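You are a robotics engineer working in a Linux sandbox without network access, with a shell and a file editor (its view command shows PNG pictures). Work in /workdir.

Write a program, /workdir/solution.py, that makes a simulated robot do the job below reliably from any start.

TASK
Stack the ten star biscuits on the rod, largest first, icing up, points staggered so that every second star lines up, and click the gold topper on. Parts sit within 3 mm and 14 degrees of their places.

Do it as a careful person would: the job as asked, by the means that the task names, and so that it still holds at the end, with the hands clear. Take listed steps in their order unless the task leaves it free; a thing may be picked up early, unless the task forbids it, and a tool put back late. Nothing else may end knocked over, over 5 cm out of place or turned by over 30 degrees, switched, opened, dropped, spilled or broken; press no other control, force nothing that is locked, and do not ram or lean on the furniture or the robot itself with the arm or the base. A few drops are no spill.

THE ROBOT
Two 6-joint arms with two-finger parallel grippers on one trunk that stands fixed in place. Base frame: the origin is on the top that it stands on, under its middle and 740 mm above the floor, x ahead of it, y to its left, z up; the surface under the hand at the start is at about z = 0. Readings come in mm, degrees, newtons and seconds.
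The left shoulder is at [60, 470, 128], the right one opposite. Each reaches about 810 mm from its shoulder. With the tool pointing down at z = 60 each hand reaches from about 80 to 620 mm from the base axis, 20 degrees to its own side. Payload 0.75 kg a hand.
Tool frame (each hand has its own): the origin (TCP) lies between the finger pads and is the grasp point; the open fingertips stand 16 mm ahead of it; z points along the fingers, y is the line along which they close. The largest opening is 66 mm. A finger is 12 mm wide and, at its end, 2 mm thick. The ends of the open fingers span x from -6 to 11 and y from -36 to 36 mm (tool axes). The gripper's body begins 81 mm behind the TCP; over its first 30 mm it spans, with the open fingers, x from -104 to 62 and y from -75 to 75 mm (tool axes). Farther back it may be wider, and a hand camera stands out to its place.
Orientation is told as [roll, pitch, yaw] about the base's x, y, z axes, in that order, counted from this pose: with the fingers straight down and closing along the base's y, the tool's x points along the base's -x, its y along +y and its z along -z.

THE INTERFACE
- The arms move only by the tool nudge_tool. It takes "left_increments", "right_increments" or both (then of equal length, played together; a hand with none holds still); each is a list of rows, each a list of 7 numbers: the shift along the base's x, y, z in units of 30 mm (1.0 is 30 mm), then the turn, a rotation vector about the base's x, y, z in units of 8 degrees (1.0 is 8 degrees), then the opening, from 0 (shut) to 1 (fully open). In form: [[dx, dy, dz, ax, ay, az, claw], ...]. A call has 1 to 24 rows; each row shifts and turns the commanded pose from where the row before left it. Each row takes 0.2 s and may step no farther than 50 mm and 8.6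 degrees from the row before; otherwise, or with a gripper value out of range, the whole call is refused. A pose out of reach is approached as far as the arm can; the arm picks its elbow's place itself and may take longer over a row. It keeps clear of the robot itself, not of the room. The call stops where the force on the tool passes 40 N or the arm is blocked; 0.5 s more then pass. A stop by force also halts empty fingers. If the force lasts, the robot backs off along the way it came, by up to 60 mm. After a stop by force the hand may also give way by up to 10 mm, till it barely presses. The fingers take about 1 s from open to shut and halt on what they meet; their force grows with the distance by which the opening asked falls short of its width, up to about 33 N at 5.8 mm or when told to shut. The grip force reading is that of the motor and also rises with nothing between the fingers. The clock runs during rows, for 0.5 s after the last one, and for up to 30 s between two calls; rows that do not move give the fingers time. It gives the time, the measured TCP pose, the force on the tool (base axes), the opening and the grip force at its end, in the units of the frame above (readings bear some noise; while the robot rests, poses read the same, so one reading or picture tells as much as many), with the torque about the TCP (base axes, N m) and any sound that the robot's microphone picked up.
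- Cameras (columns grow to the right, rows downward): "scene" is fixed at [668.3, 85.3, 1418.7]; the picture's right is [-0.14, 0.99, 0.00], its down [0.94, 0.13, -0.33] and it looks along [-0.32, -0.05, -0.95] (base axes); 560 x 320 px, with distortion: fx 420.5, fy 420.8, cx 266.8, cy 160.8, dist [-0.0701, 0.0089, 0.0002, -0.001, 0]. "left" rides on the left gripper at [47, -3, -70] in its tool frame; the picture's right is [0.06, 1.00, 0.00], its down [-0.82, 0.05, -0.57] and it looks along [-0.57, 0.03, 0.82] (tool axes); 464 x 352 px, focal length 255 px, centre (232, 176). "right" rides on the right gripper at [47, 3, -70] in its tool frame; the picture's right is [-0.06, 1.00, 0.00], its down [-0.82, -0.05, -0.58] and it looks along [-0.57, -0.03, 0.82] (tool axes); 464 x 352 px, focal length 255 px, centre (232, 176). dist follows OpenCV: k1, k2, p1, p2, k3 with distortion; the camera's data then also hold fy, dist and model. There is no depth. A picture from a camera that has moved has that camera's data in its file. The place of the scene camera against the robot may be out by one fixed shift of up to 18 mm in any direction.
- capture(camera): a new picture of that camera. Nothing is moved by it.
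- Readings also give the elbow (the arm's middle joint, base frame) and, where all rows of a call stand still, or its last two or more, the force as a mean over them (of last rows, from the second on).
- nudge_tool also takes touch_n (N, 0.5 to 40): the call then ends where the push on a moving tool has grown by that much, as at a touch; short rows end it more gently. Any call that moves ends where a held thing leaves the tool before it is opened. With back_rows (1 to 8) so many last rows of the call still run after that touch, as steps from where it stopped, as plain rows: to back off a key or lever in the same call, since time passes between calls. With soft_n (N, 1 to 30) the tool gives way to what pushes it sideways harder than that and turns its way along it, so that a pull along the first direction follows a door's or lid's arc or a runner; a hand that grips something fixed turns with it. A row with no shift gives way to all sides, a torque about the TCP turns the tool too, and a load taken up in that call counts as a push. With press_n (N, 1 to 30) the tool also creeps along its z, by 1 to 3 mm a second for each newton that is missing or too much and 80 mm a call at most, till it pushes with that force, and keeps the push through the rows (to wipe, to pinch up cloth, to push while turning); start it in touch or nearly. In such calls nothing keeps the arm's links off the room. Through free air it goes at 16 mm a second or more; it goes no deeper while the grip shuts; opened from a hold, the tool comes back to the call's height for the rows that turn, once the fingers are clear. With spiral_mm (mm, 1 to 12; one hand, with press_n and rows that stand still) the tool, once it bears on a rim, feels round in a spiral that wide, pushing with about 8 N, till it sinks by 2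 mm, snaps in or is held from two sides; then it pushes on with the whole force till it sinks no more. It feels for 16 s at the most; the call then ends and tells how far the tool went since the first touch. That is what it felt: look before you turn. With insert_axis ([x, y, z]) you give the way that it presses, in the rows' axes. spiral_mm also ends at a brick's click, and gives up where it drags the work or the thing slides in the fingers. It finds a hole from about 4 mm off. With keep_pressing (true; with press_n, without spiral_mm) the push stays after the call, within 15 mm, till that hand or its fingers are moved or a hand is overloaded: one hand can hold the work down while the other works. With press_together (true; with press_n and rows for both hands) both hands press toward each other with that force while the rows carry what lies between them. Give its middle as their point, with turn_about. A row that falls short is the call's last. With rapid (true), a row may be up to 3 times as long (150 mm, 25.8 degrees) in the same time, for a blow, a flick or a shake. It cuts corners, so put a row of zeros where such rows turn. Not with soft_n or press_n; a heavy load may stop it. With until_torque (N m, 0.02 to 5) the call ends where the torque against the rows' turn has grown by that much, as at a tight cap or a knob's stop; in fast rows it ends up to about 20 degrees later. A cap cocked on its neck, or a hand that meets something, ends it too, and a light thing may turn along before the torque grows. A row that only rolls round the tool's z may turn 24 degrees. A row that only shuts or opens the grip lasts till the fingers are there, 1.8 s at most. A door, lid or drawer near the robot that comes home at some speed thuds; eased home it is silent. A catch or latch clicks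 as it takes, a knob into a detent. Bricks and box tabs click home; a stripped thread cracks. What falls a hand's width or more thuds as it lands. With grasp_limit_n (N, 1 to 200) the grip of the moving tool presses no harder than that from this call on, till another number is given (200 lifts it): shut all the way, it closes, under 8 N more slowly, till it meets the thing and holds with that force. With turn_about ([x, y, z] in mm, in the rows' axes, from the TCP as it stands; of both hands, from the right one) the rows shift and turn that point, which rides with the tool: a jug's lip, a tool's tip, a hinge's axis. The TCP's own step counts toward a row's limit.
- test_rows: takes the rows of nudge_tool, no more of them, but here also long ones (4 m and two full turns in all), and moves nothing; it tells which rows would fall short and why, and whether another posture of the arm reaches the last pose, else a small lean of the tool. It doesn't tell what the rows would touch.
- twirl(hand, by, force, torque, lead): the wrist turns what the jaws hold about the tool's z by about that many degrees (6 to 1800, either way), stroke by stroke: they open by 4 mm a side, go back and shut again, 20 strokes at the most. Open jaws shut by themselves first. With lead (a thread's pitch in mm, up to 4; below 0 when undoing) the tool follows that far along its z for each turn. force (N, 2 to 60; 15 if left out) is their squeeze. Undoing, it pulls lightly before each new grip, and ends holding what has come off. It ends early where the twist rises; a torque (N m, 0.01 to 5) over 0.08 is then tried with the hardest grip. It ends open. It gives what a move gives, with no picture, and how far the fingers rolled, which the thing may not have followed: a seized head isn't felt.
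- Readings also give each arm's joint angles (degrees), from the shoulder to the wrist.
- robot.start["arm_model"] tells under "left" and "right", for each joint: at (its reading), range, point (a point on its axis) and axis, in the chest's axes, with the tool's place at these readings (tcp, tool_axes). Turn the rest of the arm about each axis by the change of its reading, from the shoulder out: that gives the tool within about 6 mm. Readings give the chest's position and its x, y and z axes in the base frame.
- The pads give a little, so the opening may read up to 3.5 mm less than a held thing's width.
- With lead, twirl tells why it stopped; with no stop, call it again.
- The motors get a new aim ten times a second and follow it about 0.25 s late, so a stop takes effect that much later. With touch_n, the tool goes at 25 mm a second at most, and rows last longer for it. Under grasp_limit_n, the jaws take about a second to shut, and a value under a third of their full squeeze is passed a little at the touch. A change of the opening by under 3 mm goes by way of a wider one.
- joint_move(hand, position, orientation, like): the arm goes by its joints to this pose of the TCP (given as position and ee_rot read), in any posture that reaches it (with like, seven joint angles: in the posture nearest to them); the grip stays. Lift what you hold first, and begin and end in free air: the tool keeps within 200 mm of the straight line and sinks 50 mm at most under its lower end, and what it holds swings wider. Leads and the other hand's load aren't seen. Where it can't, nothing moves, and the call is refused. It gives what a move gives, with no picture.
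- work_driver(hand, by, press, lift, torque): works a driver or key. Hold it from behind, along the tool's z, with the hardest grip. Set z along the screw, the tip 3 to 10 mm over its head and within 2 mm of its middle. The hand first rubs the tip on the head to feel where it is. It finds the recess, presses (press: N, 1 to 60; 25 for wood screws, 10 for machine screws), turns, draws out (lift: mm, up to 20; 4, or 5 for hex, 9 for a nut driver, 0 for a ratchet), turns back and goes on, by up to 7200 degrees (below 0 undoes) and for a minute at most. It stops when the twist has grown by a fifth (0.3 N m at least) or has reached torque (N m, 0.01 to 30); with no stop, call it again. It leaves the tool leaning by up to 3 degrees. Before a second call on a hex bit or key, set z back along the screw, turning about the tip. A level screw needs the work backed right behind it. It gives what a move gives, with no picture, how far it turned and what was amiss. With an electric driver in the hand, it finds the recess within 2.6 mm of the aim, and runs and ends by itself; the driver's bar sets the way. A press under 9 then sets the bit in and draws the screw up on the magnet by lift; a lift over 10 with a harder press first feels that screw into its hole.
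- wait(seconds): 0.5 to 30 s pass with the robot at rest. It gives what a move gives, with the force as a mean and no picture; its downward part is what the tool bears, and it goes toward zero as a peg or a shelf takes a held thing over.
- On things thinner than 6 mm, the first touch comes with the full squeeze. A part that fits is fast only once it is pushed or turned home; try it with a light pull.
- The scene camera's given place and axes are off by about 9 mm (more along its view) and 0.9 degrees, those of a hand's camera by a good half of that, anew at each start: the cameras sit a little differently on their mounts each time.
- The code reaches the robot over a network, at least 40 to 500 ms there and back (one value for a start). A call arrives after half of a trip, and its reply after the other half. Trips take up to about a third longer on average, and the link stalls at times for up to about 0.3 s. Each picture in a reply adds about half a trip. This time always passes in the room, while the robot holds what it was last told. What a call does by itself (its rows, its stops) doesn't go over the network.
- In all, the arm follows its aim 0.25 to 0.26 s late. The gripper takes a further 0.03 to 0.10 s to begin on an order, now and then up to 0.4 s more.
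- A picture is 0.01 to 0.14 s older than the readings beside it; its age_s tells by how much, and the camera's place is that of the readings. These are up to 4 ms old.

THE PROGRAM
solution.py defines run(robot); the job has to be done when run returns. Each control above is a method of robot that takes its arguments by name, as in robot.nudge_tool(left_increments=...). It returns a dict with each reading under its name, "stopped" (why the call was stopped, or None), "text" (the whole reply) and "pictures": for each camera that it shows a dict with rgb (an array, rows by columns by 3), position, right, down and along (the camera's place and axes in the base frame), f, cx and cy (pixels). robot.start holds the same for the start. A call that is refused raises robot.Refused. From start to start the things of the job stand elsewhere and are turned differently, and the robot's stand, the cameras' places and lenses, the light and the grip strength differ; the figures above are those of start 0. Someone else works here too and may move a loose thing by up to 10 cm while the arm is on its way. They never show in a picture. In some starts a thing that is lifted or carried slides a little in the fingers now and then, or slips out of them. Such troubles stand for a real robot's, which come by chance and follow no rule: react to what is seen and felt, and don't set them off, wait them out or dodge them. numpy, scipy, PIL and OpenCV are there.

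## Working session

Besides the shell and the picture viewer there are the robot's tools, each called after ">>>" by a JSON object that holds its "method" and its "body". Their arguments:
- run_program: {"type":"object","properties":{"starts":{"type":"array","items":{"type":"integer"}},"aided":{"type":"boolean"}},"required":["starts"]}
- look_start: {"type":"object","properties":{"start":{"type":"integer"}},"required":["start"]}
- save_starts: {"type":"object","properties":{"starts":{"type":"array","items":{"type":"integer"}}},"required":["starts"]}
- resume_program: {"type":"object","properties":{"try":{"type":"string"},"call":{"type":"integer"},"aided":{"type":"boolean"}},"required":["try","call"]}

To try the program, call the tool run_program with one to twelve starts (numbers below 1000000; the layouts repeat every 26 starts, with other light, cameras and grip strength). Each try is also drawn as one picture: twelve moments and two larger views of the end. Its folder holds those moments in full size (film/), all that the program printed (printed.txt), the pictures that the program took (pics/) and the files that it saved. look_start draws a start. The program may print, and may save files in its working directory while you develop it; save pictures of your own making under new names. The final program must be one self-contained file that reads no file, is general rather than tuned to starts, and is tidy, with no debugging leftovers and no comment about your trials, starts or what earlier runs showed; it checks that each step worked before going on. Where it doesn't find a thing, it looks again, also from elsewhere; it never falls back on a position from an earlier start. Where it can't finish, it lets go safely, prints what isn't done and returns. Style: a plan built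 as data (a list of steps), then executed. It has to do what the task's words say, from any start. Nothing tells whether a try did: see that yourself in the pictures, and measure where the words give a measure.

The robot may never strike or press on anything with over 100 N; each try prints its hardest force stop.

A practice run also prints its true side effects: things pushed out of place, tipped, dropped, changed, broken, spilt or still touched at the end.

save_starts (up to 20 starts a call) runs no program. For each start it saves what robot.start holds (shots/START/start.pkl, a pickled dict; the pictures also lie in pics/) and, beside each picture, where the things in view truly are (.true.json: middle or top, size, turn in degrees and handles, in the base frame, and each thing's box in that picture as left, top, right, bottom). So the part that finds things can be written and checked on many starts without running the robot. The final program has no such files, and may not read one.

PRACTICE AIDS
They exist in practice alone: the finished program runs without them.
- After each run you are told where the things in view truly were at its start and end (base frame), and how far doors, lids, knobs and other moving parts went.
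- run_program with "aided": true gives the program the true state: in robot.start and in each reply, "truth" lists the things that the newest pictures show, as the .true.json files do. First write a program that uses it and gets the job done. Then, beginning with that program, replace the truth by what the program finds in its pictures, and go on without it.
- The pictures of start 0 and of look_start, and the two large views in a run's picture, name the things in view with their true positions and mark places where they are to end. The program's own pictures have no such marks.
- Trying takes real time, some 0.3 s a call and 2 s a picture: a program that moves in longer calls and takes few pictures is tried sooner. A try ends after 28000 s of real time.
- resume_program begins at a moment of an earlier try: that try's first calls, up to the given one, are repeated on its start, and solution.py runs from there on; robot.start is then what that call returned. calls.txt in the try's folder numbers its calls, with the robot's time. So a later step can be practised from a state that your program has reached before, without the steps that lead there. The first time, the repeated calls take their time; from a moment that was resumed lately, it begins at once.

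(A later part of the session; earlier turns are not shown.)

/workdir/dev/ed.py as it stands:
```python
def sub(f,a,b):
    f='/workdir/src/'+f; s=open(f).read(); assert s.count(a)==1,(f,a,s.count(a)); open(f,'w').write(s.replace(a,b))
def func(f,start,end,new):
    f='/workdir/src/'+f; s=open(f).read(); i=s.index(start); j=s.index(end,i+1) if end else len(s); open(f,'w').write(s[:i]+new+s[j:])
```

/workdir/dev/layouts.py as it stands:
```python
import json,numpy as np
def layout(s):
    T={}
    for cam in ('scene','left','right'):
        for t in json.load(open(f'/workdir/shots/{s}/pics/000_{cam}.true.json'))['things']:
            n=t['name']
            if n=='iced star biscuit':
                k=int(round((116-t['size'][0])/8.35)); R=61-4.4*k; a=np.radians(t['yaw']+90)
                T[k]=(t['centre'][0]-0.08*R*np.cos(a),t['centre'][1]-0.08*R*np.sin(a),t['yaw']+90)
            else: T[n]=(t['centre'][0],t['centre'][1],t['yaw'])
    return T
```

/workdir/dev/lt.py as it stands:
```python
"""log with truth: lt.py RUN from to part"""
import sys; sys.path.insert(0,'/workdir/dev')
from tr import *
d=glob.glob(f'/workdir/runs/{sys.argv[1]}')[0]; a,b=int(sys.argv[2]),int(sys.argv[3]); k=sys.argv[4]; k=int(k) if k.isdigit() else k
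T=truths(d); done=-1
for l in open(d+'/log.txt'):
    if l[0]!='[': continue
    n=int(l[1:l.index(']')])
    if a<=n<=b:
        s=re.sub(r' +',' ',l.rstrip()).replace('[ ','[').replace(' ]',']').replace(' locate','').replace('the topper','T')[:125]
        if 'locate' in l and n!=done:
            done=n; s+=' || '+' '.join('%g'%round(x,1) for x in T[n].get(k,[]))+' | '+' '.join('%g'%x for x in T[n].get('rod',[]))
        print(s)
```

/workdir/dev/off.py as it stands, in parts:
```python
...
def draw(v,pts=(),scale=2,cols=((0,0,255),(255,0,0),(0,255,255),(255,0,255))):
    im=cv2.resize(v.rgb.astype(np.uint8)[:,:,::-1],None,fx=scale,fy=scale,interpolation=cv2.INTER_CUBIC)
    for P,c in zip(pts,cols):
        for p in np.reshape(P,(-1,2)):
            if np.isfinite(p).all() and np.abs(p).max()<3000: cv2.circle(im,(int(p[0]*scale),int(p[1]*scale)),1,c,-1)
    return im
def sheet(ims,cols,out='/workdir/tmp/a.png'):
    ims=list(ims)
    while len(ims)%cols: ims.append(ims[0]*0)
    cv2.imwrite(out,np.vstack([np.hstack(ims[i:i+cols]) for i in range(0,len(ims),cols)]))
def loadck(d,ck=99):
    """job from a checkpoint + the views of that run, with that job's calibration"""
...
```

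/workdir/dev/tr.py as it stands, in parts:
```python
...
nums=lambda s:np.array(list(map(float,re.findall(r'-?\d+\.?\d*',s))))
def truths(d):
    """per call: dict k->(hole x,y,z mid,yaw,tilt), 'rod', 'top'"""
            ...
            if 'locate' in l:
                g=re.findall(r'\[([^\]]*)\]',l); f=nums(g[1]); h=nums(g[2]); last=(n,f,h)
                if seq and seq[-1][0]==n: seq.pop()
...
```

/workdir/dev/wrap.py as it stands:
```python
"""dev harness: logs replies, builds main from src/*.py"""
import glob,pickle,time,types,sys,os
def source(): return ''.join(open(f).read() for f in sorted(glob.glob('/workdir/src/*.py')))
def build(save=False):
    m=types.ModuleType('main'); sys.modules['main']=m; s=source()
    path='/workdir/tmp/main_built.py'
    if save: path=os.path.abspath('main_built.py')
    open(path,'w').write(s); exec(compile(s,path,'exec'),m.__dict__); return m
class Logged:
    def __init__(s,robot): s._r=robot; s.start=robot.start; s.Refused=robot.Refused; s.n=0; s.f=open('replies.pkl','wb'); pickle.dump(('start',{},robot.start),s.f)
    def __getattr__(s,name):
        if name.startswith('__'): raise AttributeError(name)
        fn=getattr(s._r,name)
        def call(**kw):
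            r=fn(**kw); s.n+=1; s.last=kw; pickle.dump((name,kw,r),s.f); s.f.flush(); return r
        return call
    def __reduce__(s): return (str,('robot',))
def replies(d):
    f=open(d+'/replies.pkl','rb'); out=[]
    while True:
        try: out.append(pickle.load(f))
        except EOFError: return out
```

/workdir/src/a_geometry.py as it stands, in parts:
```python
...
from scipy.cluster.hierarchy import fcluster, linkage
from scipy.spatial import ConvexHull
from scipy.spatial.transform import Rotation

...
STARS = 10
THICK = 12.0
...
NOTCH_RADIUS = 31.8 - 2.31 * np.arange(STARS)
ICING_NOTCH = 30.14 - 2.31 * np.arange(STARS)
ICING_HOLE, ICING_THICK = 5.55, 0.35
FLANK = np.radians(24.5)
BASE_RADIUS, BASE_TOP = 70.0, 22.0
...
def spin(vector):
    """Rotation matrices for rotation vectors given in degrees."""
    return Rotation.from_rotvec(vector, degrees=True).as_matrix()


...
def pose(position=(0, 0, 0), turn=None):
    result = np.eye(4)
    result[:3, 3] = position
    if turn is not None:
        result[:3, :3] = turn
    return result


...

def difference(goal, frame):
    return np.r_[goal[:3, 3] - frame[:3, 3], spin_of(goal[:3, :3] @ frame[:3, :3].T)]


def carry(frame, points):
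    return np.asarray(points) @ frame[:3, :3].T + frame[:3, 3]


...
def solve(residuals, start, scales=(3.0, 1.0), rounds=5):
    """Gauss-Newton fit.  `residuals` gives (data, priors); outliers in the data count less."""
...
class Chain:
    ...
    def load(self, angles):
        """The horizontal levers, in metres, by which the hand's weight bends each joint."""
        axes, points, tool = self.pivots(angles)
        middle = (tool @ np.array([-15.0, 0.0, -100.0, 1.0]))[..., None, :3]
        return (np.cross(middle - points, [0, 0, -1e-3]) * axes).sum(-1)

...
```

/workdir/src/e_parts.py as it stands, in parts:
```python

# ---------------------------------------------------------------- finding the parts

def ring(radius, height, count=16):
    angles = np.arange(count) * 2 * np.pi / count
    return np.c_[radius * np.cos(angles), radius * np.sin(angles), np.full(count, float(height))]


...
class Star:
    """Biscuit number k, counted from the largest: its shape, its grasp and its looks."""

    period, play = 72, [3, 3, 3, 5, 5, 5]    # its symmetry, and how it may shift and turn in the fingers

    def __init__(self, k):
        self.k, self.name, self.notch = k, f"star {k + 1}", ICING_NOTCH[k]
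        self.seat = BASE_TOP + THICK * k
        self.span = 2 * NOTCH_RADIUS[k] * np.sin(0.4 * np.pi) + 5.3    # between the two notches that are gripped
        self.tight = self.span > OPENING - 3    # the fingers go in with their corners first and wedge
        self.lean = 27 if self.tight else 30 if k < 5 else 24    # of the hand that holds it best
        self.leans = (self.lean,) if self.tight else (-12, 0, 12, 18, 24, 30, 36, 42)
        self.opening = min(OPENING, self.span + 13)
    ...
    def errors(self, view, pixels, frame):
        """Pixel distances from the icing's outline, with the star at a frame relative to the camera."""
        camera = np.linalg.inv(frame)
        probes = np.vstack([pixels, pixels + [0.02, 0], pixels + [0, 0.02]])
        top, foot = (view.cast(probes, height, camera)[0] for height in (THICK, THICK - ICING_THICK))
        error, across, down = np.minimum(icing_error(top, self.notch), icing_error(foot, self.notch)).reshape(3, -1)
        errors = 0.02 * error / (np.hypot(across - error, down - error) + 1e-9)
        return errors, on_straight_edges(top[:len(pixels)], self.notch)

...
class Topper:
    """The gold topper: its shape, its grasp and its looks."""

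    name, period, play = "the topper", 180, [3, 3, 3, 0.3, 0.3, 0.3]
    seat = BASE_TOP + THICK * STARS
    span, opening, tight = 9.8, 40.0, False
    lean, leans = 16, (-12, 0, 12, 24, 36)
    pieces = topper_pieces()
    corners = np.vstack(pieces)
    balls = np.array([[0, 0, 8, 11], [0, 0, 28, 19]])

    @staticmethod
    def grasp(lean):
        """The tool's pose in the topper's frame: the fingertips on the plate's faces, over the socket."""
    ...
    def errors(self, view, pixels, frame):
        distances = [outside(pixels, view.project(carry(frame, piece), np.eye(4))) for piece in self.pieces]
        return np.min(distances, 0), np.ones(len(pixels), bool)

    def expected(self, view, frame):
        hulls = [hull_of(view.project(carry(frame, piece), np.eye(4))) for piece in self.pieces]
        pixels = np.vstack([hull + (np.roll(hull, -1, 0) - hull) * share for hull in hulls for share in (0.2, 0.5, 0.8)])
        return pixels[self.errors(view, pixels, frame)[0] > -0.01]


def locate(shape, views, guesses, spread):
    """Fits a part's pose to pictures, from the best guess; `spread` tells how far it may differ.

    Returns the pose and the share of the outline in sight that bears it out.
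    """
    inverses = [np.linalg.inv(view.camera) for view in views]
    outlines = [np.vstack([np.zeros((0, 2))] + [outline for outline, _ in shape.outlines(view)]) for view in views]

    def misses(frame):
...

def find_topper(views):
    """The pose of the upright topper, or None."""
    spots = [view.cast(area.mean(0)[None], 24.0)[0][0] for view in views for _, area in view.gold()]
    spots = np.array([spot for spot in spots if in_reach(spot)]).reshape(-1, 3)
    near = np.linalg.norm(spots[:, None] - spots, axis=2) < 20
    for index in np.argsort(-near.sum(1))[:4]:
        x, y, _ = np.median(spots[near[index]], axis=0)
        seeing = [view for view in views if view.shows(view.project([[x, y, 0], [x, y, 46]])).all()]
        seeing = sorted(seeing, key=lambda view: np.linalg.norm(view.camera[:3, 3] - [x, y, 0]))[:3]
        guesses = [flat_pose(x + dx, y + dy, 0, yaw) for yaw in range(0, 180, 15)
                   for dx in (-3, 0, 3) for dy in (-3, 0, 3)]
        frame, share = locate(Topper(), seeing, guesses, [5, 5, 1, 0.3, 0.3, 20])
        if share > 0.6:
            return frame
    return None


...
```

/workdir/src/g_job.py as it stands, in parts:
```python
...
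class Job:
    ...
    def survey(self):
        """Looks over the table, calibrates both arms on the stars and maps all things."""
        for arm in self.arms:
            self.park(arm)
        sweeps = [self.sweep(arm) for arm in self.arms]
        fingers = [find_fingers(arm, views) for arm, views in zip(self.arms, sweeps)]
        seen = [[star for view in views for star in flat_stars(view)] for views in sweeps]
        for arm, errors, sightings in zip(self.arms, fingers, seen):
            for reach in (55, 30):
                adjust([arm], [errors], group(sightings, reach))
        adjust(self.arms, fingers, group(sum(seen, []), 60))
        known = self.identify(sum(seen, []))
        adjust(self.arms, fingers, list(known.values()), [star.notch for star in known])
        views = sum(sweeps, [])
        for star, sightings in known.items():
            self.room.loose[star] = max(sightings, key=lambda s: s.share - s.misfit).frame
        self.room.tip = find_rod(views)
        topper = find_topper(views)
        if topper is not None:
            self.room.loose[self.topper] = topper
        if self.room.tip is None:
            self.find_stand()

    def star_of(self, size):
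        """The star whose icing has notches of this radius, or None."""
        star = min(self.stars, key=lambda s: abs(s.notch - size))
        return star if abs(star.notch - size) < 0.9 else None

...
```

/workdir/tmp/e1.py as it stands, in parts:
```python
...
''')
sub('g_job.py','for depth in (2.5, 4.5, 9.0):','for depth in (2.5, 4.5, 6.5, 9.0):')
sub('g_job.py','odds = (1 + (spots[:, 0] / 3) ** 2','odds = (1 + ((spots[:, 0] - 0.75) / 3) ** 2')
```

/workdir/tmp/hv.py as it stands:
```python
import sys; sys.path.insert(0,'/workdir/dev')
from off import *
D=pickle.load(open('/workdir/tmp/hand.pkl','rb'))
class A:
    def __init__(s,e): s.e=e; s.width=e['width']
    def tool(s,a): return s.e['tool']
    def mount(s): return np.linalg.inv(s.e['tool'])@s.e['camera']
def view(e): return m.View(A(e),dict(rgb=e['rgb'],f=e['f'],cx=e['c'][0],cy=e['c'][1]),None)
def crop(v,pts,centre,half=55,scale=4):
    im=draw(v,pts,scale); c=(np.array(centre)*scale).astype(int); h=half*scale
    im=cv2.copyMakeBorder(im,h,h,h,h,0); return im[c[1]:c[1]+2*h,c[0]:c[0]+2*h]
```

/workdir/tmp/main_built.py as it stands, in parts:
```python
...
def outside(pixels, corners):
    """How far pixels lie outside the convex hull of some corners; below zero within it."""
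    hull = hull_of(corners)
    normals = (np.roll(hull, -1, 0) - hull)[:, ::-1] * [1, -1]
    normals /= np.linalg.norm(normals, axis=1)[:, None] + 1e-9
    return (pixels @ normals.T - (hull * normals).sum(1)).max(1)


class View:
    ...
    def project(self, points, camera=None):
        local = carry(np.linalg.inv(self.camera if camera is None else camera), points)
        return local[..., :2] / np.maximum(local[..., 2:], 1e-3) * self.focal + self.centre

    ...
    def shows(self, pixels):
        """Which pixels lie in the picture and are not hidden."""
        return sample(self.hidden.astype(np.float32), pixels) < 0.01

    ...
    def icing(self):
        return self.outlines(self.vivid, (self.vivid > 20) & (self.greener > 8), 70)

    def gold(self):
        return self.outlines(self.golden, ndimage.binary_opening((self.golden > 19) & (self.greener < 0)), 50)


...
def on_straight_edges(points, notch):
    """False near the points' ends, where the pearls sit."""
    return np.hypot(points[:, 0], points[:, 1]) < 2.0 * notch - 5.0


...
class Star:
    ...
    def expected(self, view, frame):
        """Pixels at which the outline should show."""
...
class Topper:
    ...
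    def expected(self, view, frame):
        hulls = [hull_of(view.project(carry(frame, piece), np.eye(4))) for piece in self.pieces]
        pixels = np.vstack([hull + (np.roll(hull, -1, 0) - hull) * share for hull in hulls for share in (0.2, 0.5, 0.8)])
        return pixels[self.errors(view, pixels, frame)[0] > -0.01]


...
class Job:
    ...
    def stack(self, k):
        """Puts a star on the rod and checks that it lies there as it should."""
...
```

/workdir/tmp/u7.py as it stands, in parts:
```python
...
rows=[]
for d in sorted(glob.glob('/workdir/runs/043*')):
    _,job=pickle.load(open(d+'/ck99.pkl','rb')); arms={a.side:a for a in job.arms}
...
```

View /workdir/tmp/a.png

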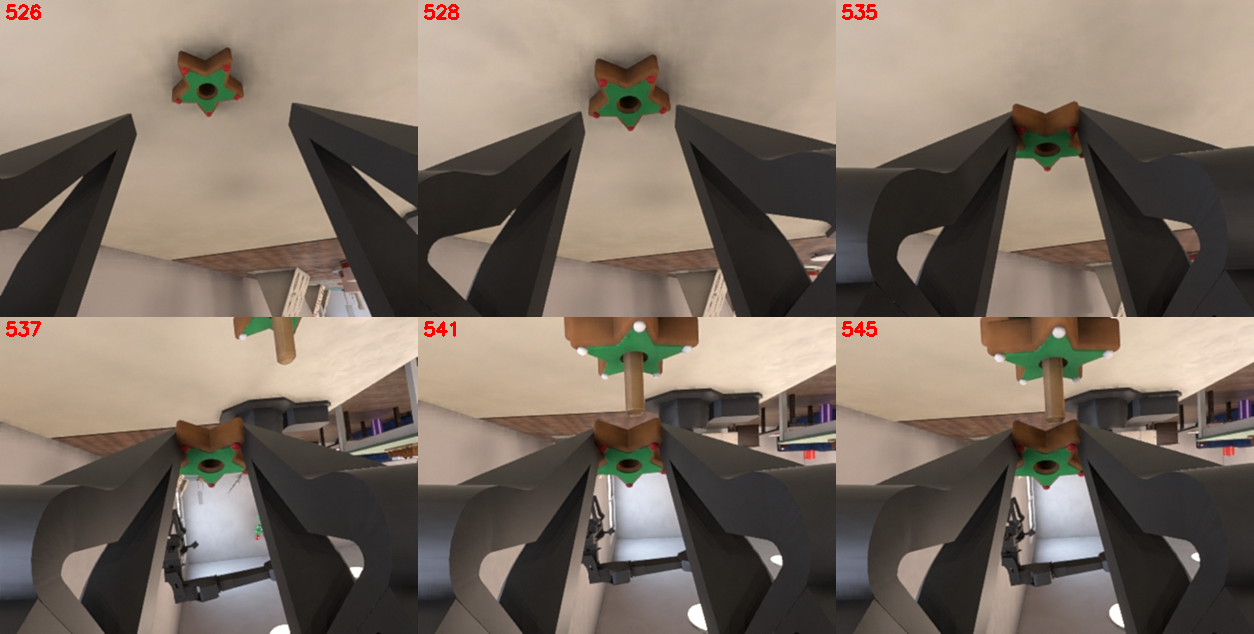

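```bash
cd /workdir && python3 dev/lt.py 043_start8 398 412 8 | cut -c1-150;  python3 dev/lt.py 043_start21 448 457 8 | cut -c1-150; python3 dev/lt.py 043_start21 258 300 4 | grep -i 'rod\|trou' | cut -c1-150;  python3 dev/lt.py 043_start10 380 386 8 | cut -c1-150
```

```text
[399] star 9 [283.2 -131.8 180. 1.8 1.1 -53.8] 0.92 in hand [12.6 0.1 -22.2 -0.3 4.9 -0.1] w 30.1 || 279 -129.1 188 90 2 | 325 -116 77 163 0
[401] star 9 [365.7 -94.7 180.8 -0.6 0.1 -54.8] 0.96 in hand [12.9 0. -22.3 -0.2 4.7 0.] w 30.1 || 361 -91.1 189 89 0 | 325 -116 77 163 0
[401] rod [327.78 -117.38 152.92] share [0.95 0.89]
[402] glide z=189.1 err [-0.6 -0.4 -3.3 0.4 0.2 0.] F [-8.9 23.3 -8.8]
[403] star 9 [326.6 -116.3 164.6 0.3 -0.1 -54.7] 0.96 in hand [12.9 -0.1 -22.4 -0.4 4.7 -0.] w 30.1 || 322 -113.1 173 90 1 | 325 -116 77 163 0
[404] plunge -5.5 err [-1.2 -1.5 6.5 0.1 0.5 -0.2] F [0.6 -4.5 6.7]
[405] centre err [-0.3 -0.1 6.6 0.4 0.5 0.1] q [68. 41. 42. -7. 71. 12.]
[406] plunge 2.5 err [0. -0.2 -2.6 0.4 1.1 0.1] F [-8.8 20.5 -3.3]
[407] star 9 [327.7 -117.3 150.5 1.3 0.1 -54.4] 0.96 in hand [12.6 0.1 -22.1 -0.1 4.7 0.1] w 30.1 || 323 -114.1 158 90 2 | 325 -116 77 163 0
[408] plunge 4.5 err [0.4 -0.2 -3. 0.4 1.1 0.1] F [-3. 6.7 4.5]
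[409] star 9 [328. -117.9 150.1 1.1 0. -54.3] 0.94 in hand [12.9 0. -22.3 -0.2 4.5 0.1] w 30.1 || 324 -114.1 158 90 1 | 325 -116 77 163 0
[410] plunge 6.5 err [1. -0.3 -4.8 0.4 1.1 0.1] F [3. -8.2 9.7]
[411] star 9 [328.4 -118.7 149. -0.9 -1.3 -54.5] 0.98 in hand [13.3 -0. -21.5 -0.3 2.1 0.] w 30.1 || 324 -115.1 157 90 1 | 325 -116 77 163 0
[411] PROBE star 9 left True
[411] TROUBLE star 9 has shifted in the fingers
[412] grip 0.0 -> 30.1 29.3
[449] centre err [-0.3 0.9 5.2 0.6 1. -0.] q [70. 31. 57. -13. 73. 30.]
[450] plunge 2.5 err [0.8 0.3 -2.7 0.8 1.3 -0.1] F [-4.5 10.4 -1.9]
[451] star 9 [293. -66.7 150.1 1.7 0.3 -43.5] 1.00 in hand [14.1 -0.1 -21.4 0. -0.9 -0.1] w 30.3 || 297.2 -62 159 29 2 | 299 -64 77 -93 0
[452] plunge 4.5 err [1.2 0.6 -3.3 0.8 1.4 -0.1] F [1. -3.9 6.3]
[453] star 9 [293.4 -66.8 149.5 1.6 0.4 -43.6] 1.00 in hand [14.1 -0.1 -21.4 -0.1 -0.9 -0.2] w 30.3 || 298.2 -62 158 29 2 | 299 -64 77 -93 0
[454] plunge 6.5 err [1.2 0.7 -5.2 1. 1.5 -0.2] F [-2.9 7.4 0.8]
[455] star 9 [294.1 -67.3 148.4 -0.6 -2.1 -43.7] 1.00 in hand [15. -0. -20.6 -0.2 -4.3 -0.2] w 30.3 || 298.2 -62 157 29 2 | 299 -64 77 -93 0
[455] PROBE star 9 left True
[456] glide z=143.4 err [3.2 0.4 14. -0.3 -1.9 -0.3] F [3.2 -12. 19.9]
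[457] star 9 [295. -68.8 139.5 -9.2 -8.2 -44.4] 1.00 in hand [14.6 -0.2 -16.8 -0.8 -14.7 -0.7] w 29.9 || 299.2 -63 148 28 12 | 299 -64 77 -93 0
[457] TROUBLE star 9 has shifted in the fingers
[273] rod [292.72 -66.63 152.88] share [0.47 0.97]
[284] TROUBLE the rod is not where it was
[291] rod [292.68 -66.88 152.46] share [0.53 0.97]
[380] glide z=153.4 err [-1.4 0.2 -3. 0.1 0.7 -0.1] F [0.1 -0.6 -7.9]
[381] glide z=192.4 err [1.2 0.7 1.8 0. -0.2 0.1] F [0.9 -0.8 -7.8]
[382] star 9 [264.8 -33.3 118.7 3.8 0.1 8.7] 0.60 in hand [29. 0.2 -74.4 1.3 1.2 76.1] w 43.9 || 262.9 -31.2 124 6 0 | 263 -32 77 -92 0
[382] TROUBLE star 9 does not show on the stack
[383] glide z=210.2 err [2.3 -0. 2.7 0. -0.7 -0.1] F [-0.3 0.1 -7.6]
[384] glide z=254.4 err [1.2 0.6 1.7 -0. 0. -0.] F [1. 0.3 -7.]
```

```bash
cd /workdir && python3 dev/lt.py 043_start21 266 273 4 | cut -c1-100; cat > tmp/u8.py <<'E'
import sys; sys.path.insert(0,'/workdir/dev')
from off import *
job,views=loadck('043_start21'); ns=[n for n in views if 266<=n<=273]; print(ns); ims=[draw(views[n],[],1) for n in ns[-2:]]
job,views=loadck('043_start10'); v=views[382]; s=job.stars[8]; F=job.room.stack[s]
ims.append(draw(v,[s.expected(v,np.linalg.inv(v.camera)@F),np.vstack([a for a,_ in v.icing()])[::4]],1))
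sheet(ims,3)
E
python3 tmp/u8.py
```

```text
[266] grip 0.0 -> 47.9 24.9
[267] glide z=64.9 err [-1.1 -0.4 0.2 0.2 0.5 0.1] F [-0.3 0.3 -10.2]
[268] star 5 [118.2 341.8 45. 0.2 -0.5 138.9] 1.00 in hand [15.3 -0. -18.7 -0.5 -5.5 -0.2] w 47.9 ||
[271] star 5 [213.5 -111.2 152.8 3.2 0.6 -43.3] 0.94 in hand [15.4 0. -19. -0. -5.2 -0.] w 47.6 || 2
[273] star 5 [345.4 -43.9 172.6 -0.7 0.6 -43.2] 1.00 in hand [15.4 -0. -19. -0.2 -5.2 -0.1] w 47.5 |
[273] rod [292.72 -66.63 152.88] share [0.47 0.97]
[268, 271, 273]
```

View /workdir/tmp/a.png

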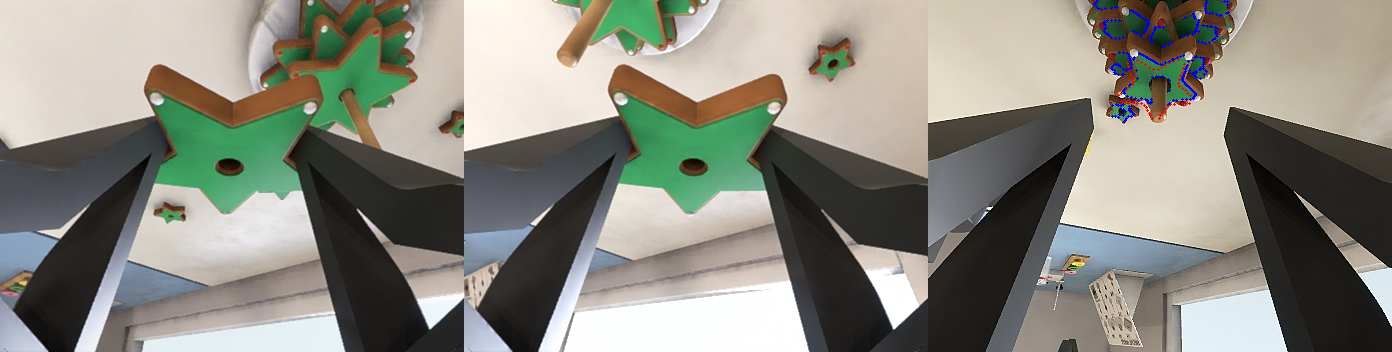

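```bash
cd /workdir
cat > tmp/e2.py <<'E'
import sys; sys.path.insert(0,'/workdir/dev')
from ed import *
sub('a_geometry.py','from scipy.spatial import ConvexHull\n','from scipy.spatial import ConvexHull, cKDTree\n')
sub('a_geometry.py','ICING_NOTCH = 30.14 - 2.31 * np.arange(STARS)\n','ICING_NOTCH = 30.16 - 2.355 * np.arange(STARS)\nDISTANT_NOTCH = 30.14 - 2.31 * np.arange(STARS)    # as it looks from afar, where blur fills it in\n')
sub('a_geometry.py','''def difference(goal''','''def about(point, turn, shift=0):
    """A turn round a point, followed by a shift."""
    return pose(np.add(point, shift), spin(turn)) @ pose(np.negative(point))


def difference(goal''')
sub('g_job.py','[star.notch for star in known]','[DISTANT_NOTCH[star.k] for star in known]')
sub('g_job.py','''        star = min(self.stars, key=lambda s: abs(s.notch - size))
        return star if abs(star.notch - size) < 0.9 else None''','''        gaps = np.abs(DISTANT_NOTCH - size)
        return self.stars[gaps.argmin()] if gaps.min() < 0.9 else None''')
func('e_parts.py','def locate(','def find_topper(','''def locate(shape, views, guesses, spread, tries=1):
    """Fits a part's pose to pictures, from the best guesses; `spread` tells how far it may differ, in its own axes.

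    Returns the pose and the share of the outline in sight that bears it out.
    """
    inverses = [np.linalg.inv(view.camera) for view in views]
    outlines = [np.vstack([[-999, -999]] + [outline for outline, _ in shape.outlines(view)]) for view in views]
    trees = [cKDTree(outline) for outline in outlines]
    spread = np.r_[spread]

    def misses(frame):
        gaps = [np.zeros(0)]
        for view, inverse, tree in zip(views, inverses, trees):
            pixels = shape.expected(view, inverse @ frame)
            gaps.append(tree.query(pixels[view.shows(pixels)])[0])
        gaps = np.concatenate(gaps)
        return np.r_[gaps, np.full(max(0, 18 - len(gaps)), 99)]

    def refine(guess):
        def placed(values):
            return guess @ about(shape.pivot, values[3:], values[:3])

        def errors(values, chosen):
            frame = placed(values)
            return [shape.errors(view, pixels, inverse @ frame) for view, inverse, pixels in zip(views, inverses, chosen)]

        near = [outline[outside(outline, view.project(carry(guess, shape.corners))) < 10]
                for view, outline in zip(views, outlines)]
        values = np.zeros(6)
        for reach in (12, 5, 2, 1):
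            chosen = [outline[(np.abs(error) < reach) & (sure | (reach > 2))]
                      for outline, (error, sure) in zip(near, errors(values, near))]
            chosen = [pixels[::1 + len(pixels) // 300] for pixels in chosen]
            values = solve(lambda v: (np.concatenate([error for error, _ in errors(v, chosen)]) / (0.4 * reach), v / spread),
                           values, (1.0,), 4)
        return placed(values), (misses(placed(values)) < 1.2).mean()

    best = sorted(guesses, key=lambda frame: np.minimum(misses(frame), 10).mean())[:tries]
    return max(map(refine, best), key=lambda fit: fit[1])


''')
sub('e_parts.py','''        return errors, on_straight_edges(top''','''        return errors + BLUR, on_straight_edges(top''')
sub('e_parts.py','''return np.min(distances, 0), np.ones(len(pixels), bool)''','''return np.min(distances, 0) + BLUR, np.ones(len(pixels), bool)''')
sub('e_parts.py','''self.errors(view, pixels, frame)[0] > -0.01]''','''self.errors(view, pixels, frame)[0] > BLUR - 0.01]''')
sub('e_parts.py','''# ---------------------------------------------------------------- finding the parts

''','''# ---------------------------------------------------------------- finding the parts

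BLUR = 0.1    # pixels by which an outline is found too far in


''')
sub('e_parts.py','''    period, play = 72, [3, 3, 3, 5, 5, 5]    # its symmetry, and how it may shift and turn in the fingers
''','''    period, play = 72, [3, 1.5, 3, 2, 6, 2]    # its symmetry, and how it may shift and turn in the fingers
    pivot = (0, 0, THICK)                      # the point round which a fit turns it
''')
sub('e_parts.py','''    seat = BASE_TOP + THICK * STARS
''','''    seat, pivot = BASE_TOP + THICK * STARS, (0, 0, 23)
''')
E
python3 tmp/e2.py
cat > tmp/u9.py <<'E'
# collect all topper pictures of aided runs before any probe (upright), with truth
import sys; sys.path.insert(0,'/workdir/dev')
from off import *
from tr import nums,truths
import re,glob
out=[]
for d in sorted(glob.glob('/workdir/runs/043*')):
    job,views=loadck(d.split('/')[-1]); T=truths(d); L=[]; probed=False
    for l in open(d+'/log.txt'):
        if l[0]!='[': continue
        n=int(l[1:l.index(']')])
        if '  rod ' in l: tip=nums(l[l.index('rod ['):].split(']')[0]); rod=next((T[i]['rod'] for i in range(n,-1,-1) if 'rod' in T[i]))
        if 'locate the topper' in l and n>60 and n in views and 'top' in T[n] and (not L or L[-1]['n']!=n):
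            g=re.findall(r'\[([^\]]*)\]',l); f=nums(g[1]); v=views[n]; F=m.pose(f[:3],m.spin([f[3],f[4],0])@m.spin([0,0,f[5]]))
            L.append(dict(d=d[14:],n=n,k='top',side=v.arm.side,rgb=v.rgb.astype(np.uint8),f=v.focal,c=v.centre,camera=v.camera,tool=v.tool,F=F,T=T[n]['top'],width=v.width,tip=tip,rod=rod))
    out+=L[:22]
    del views
pickle.dump(out,open('/workdir/tmp/top.pkl','wb')); print(len(out))
E
python3 tmp/u9.py; cd tmp; cat > u10.py <<'E'
from hv import *
D=pickle.load(open('top.pkl','rb'))
ims=[]
for d in ('043_start0','043_start10','043_start6'):
  E=[e for e in D if e['d']==d]
  for e in E[:5]:
    v=view(e); s=m.Topper(); F=e['F']
    im=crop(v,[s.expected(v,np.linalg.inv(v.camera)@F),np.vstack([a for a,_ in v.gold()])[::3]],v.project(m.carry(F,[0,0,22])),65,2)
    cv2.putText(im,'%s %d'%(e['d'][4:],e['n']),(5,18),0,.55,(0,0,255),2); ims.append(im)
sheet(ims,5)
E
python3 u10.py
```

```text
92
```

View /workdir/tmp/a.png

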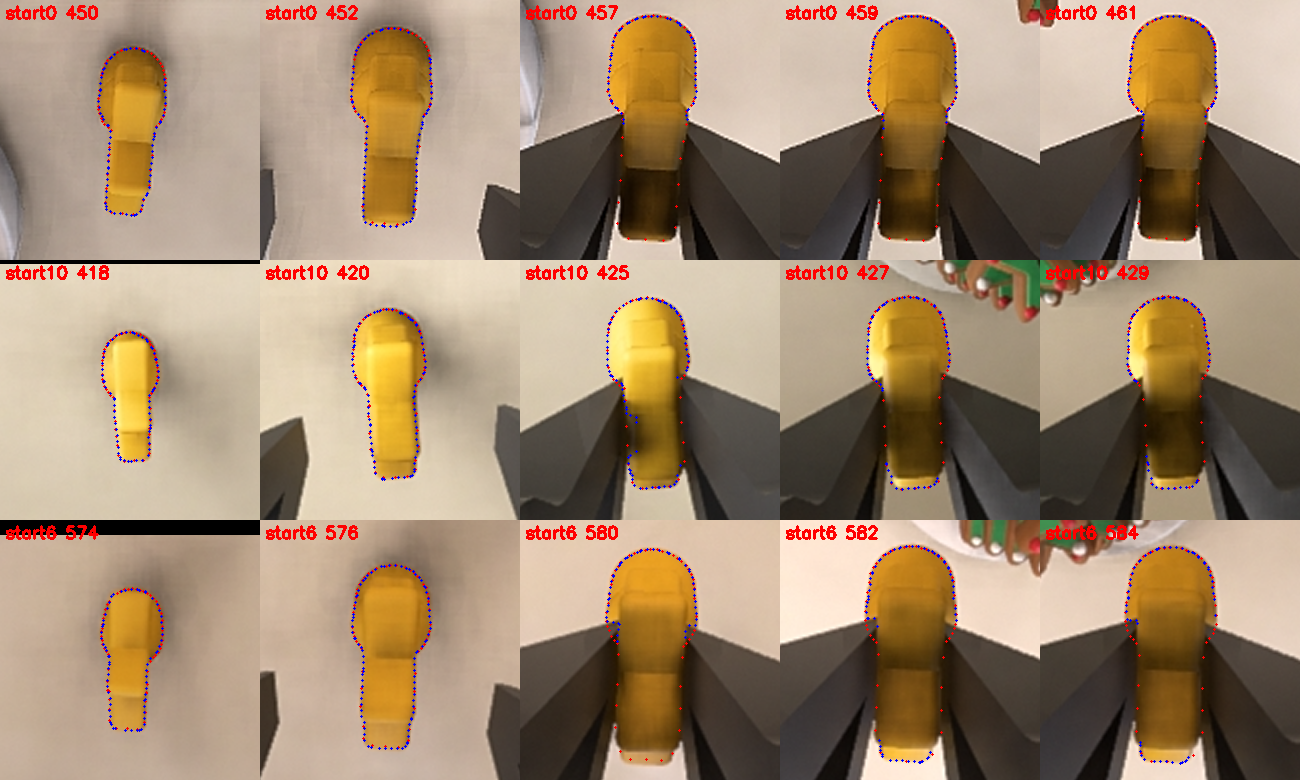

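```bash
cd /workdir; wc -l src/*.py dev/*.py; cat solution.py
```

```text
   203 src/a_geometry.py
   175 src/b_arm.py
   217 src/c_vision.py
    86 src/d_calibration.py
   241 src/e_parts.py
    97 src/f_room.py
   621 src/g_job.py
    32 dev/ba.py
    75 dev/drive.py
    36 dev/dry.py
     4 dev/ed.py
    24 dev/ex.py
    21 dev/joints.py
    28 dev/kin.py
    11 dev/layouts.py
    13 dev/lt.py
    15 dev/mont.py
    12 dev/mont2.py
    38 dev/off.py
    16 dev/probes.py
     8 dev/sheet.py
     7 dev/show.py
    48 dev/tr.py
    14 dev/util.py
    47 dev/wedge.py
    22 dev/wrap.py
  2111 total
import sys; sys.path.insert(0,'/workdir/dev'); import drive
def run(robot): drive.drive(robot,patch=lambda m:setattr(m,'TRIES',6))
```

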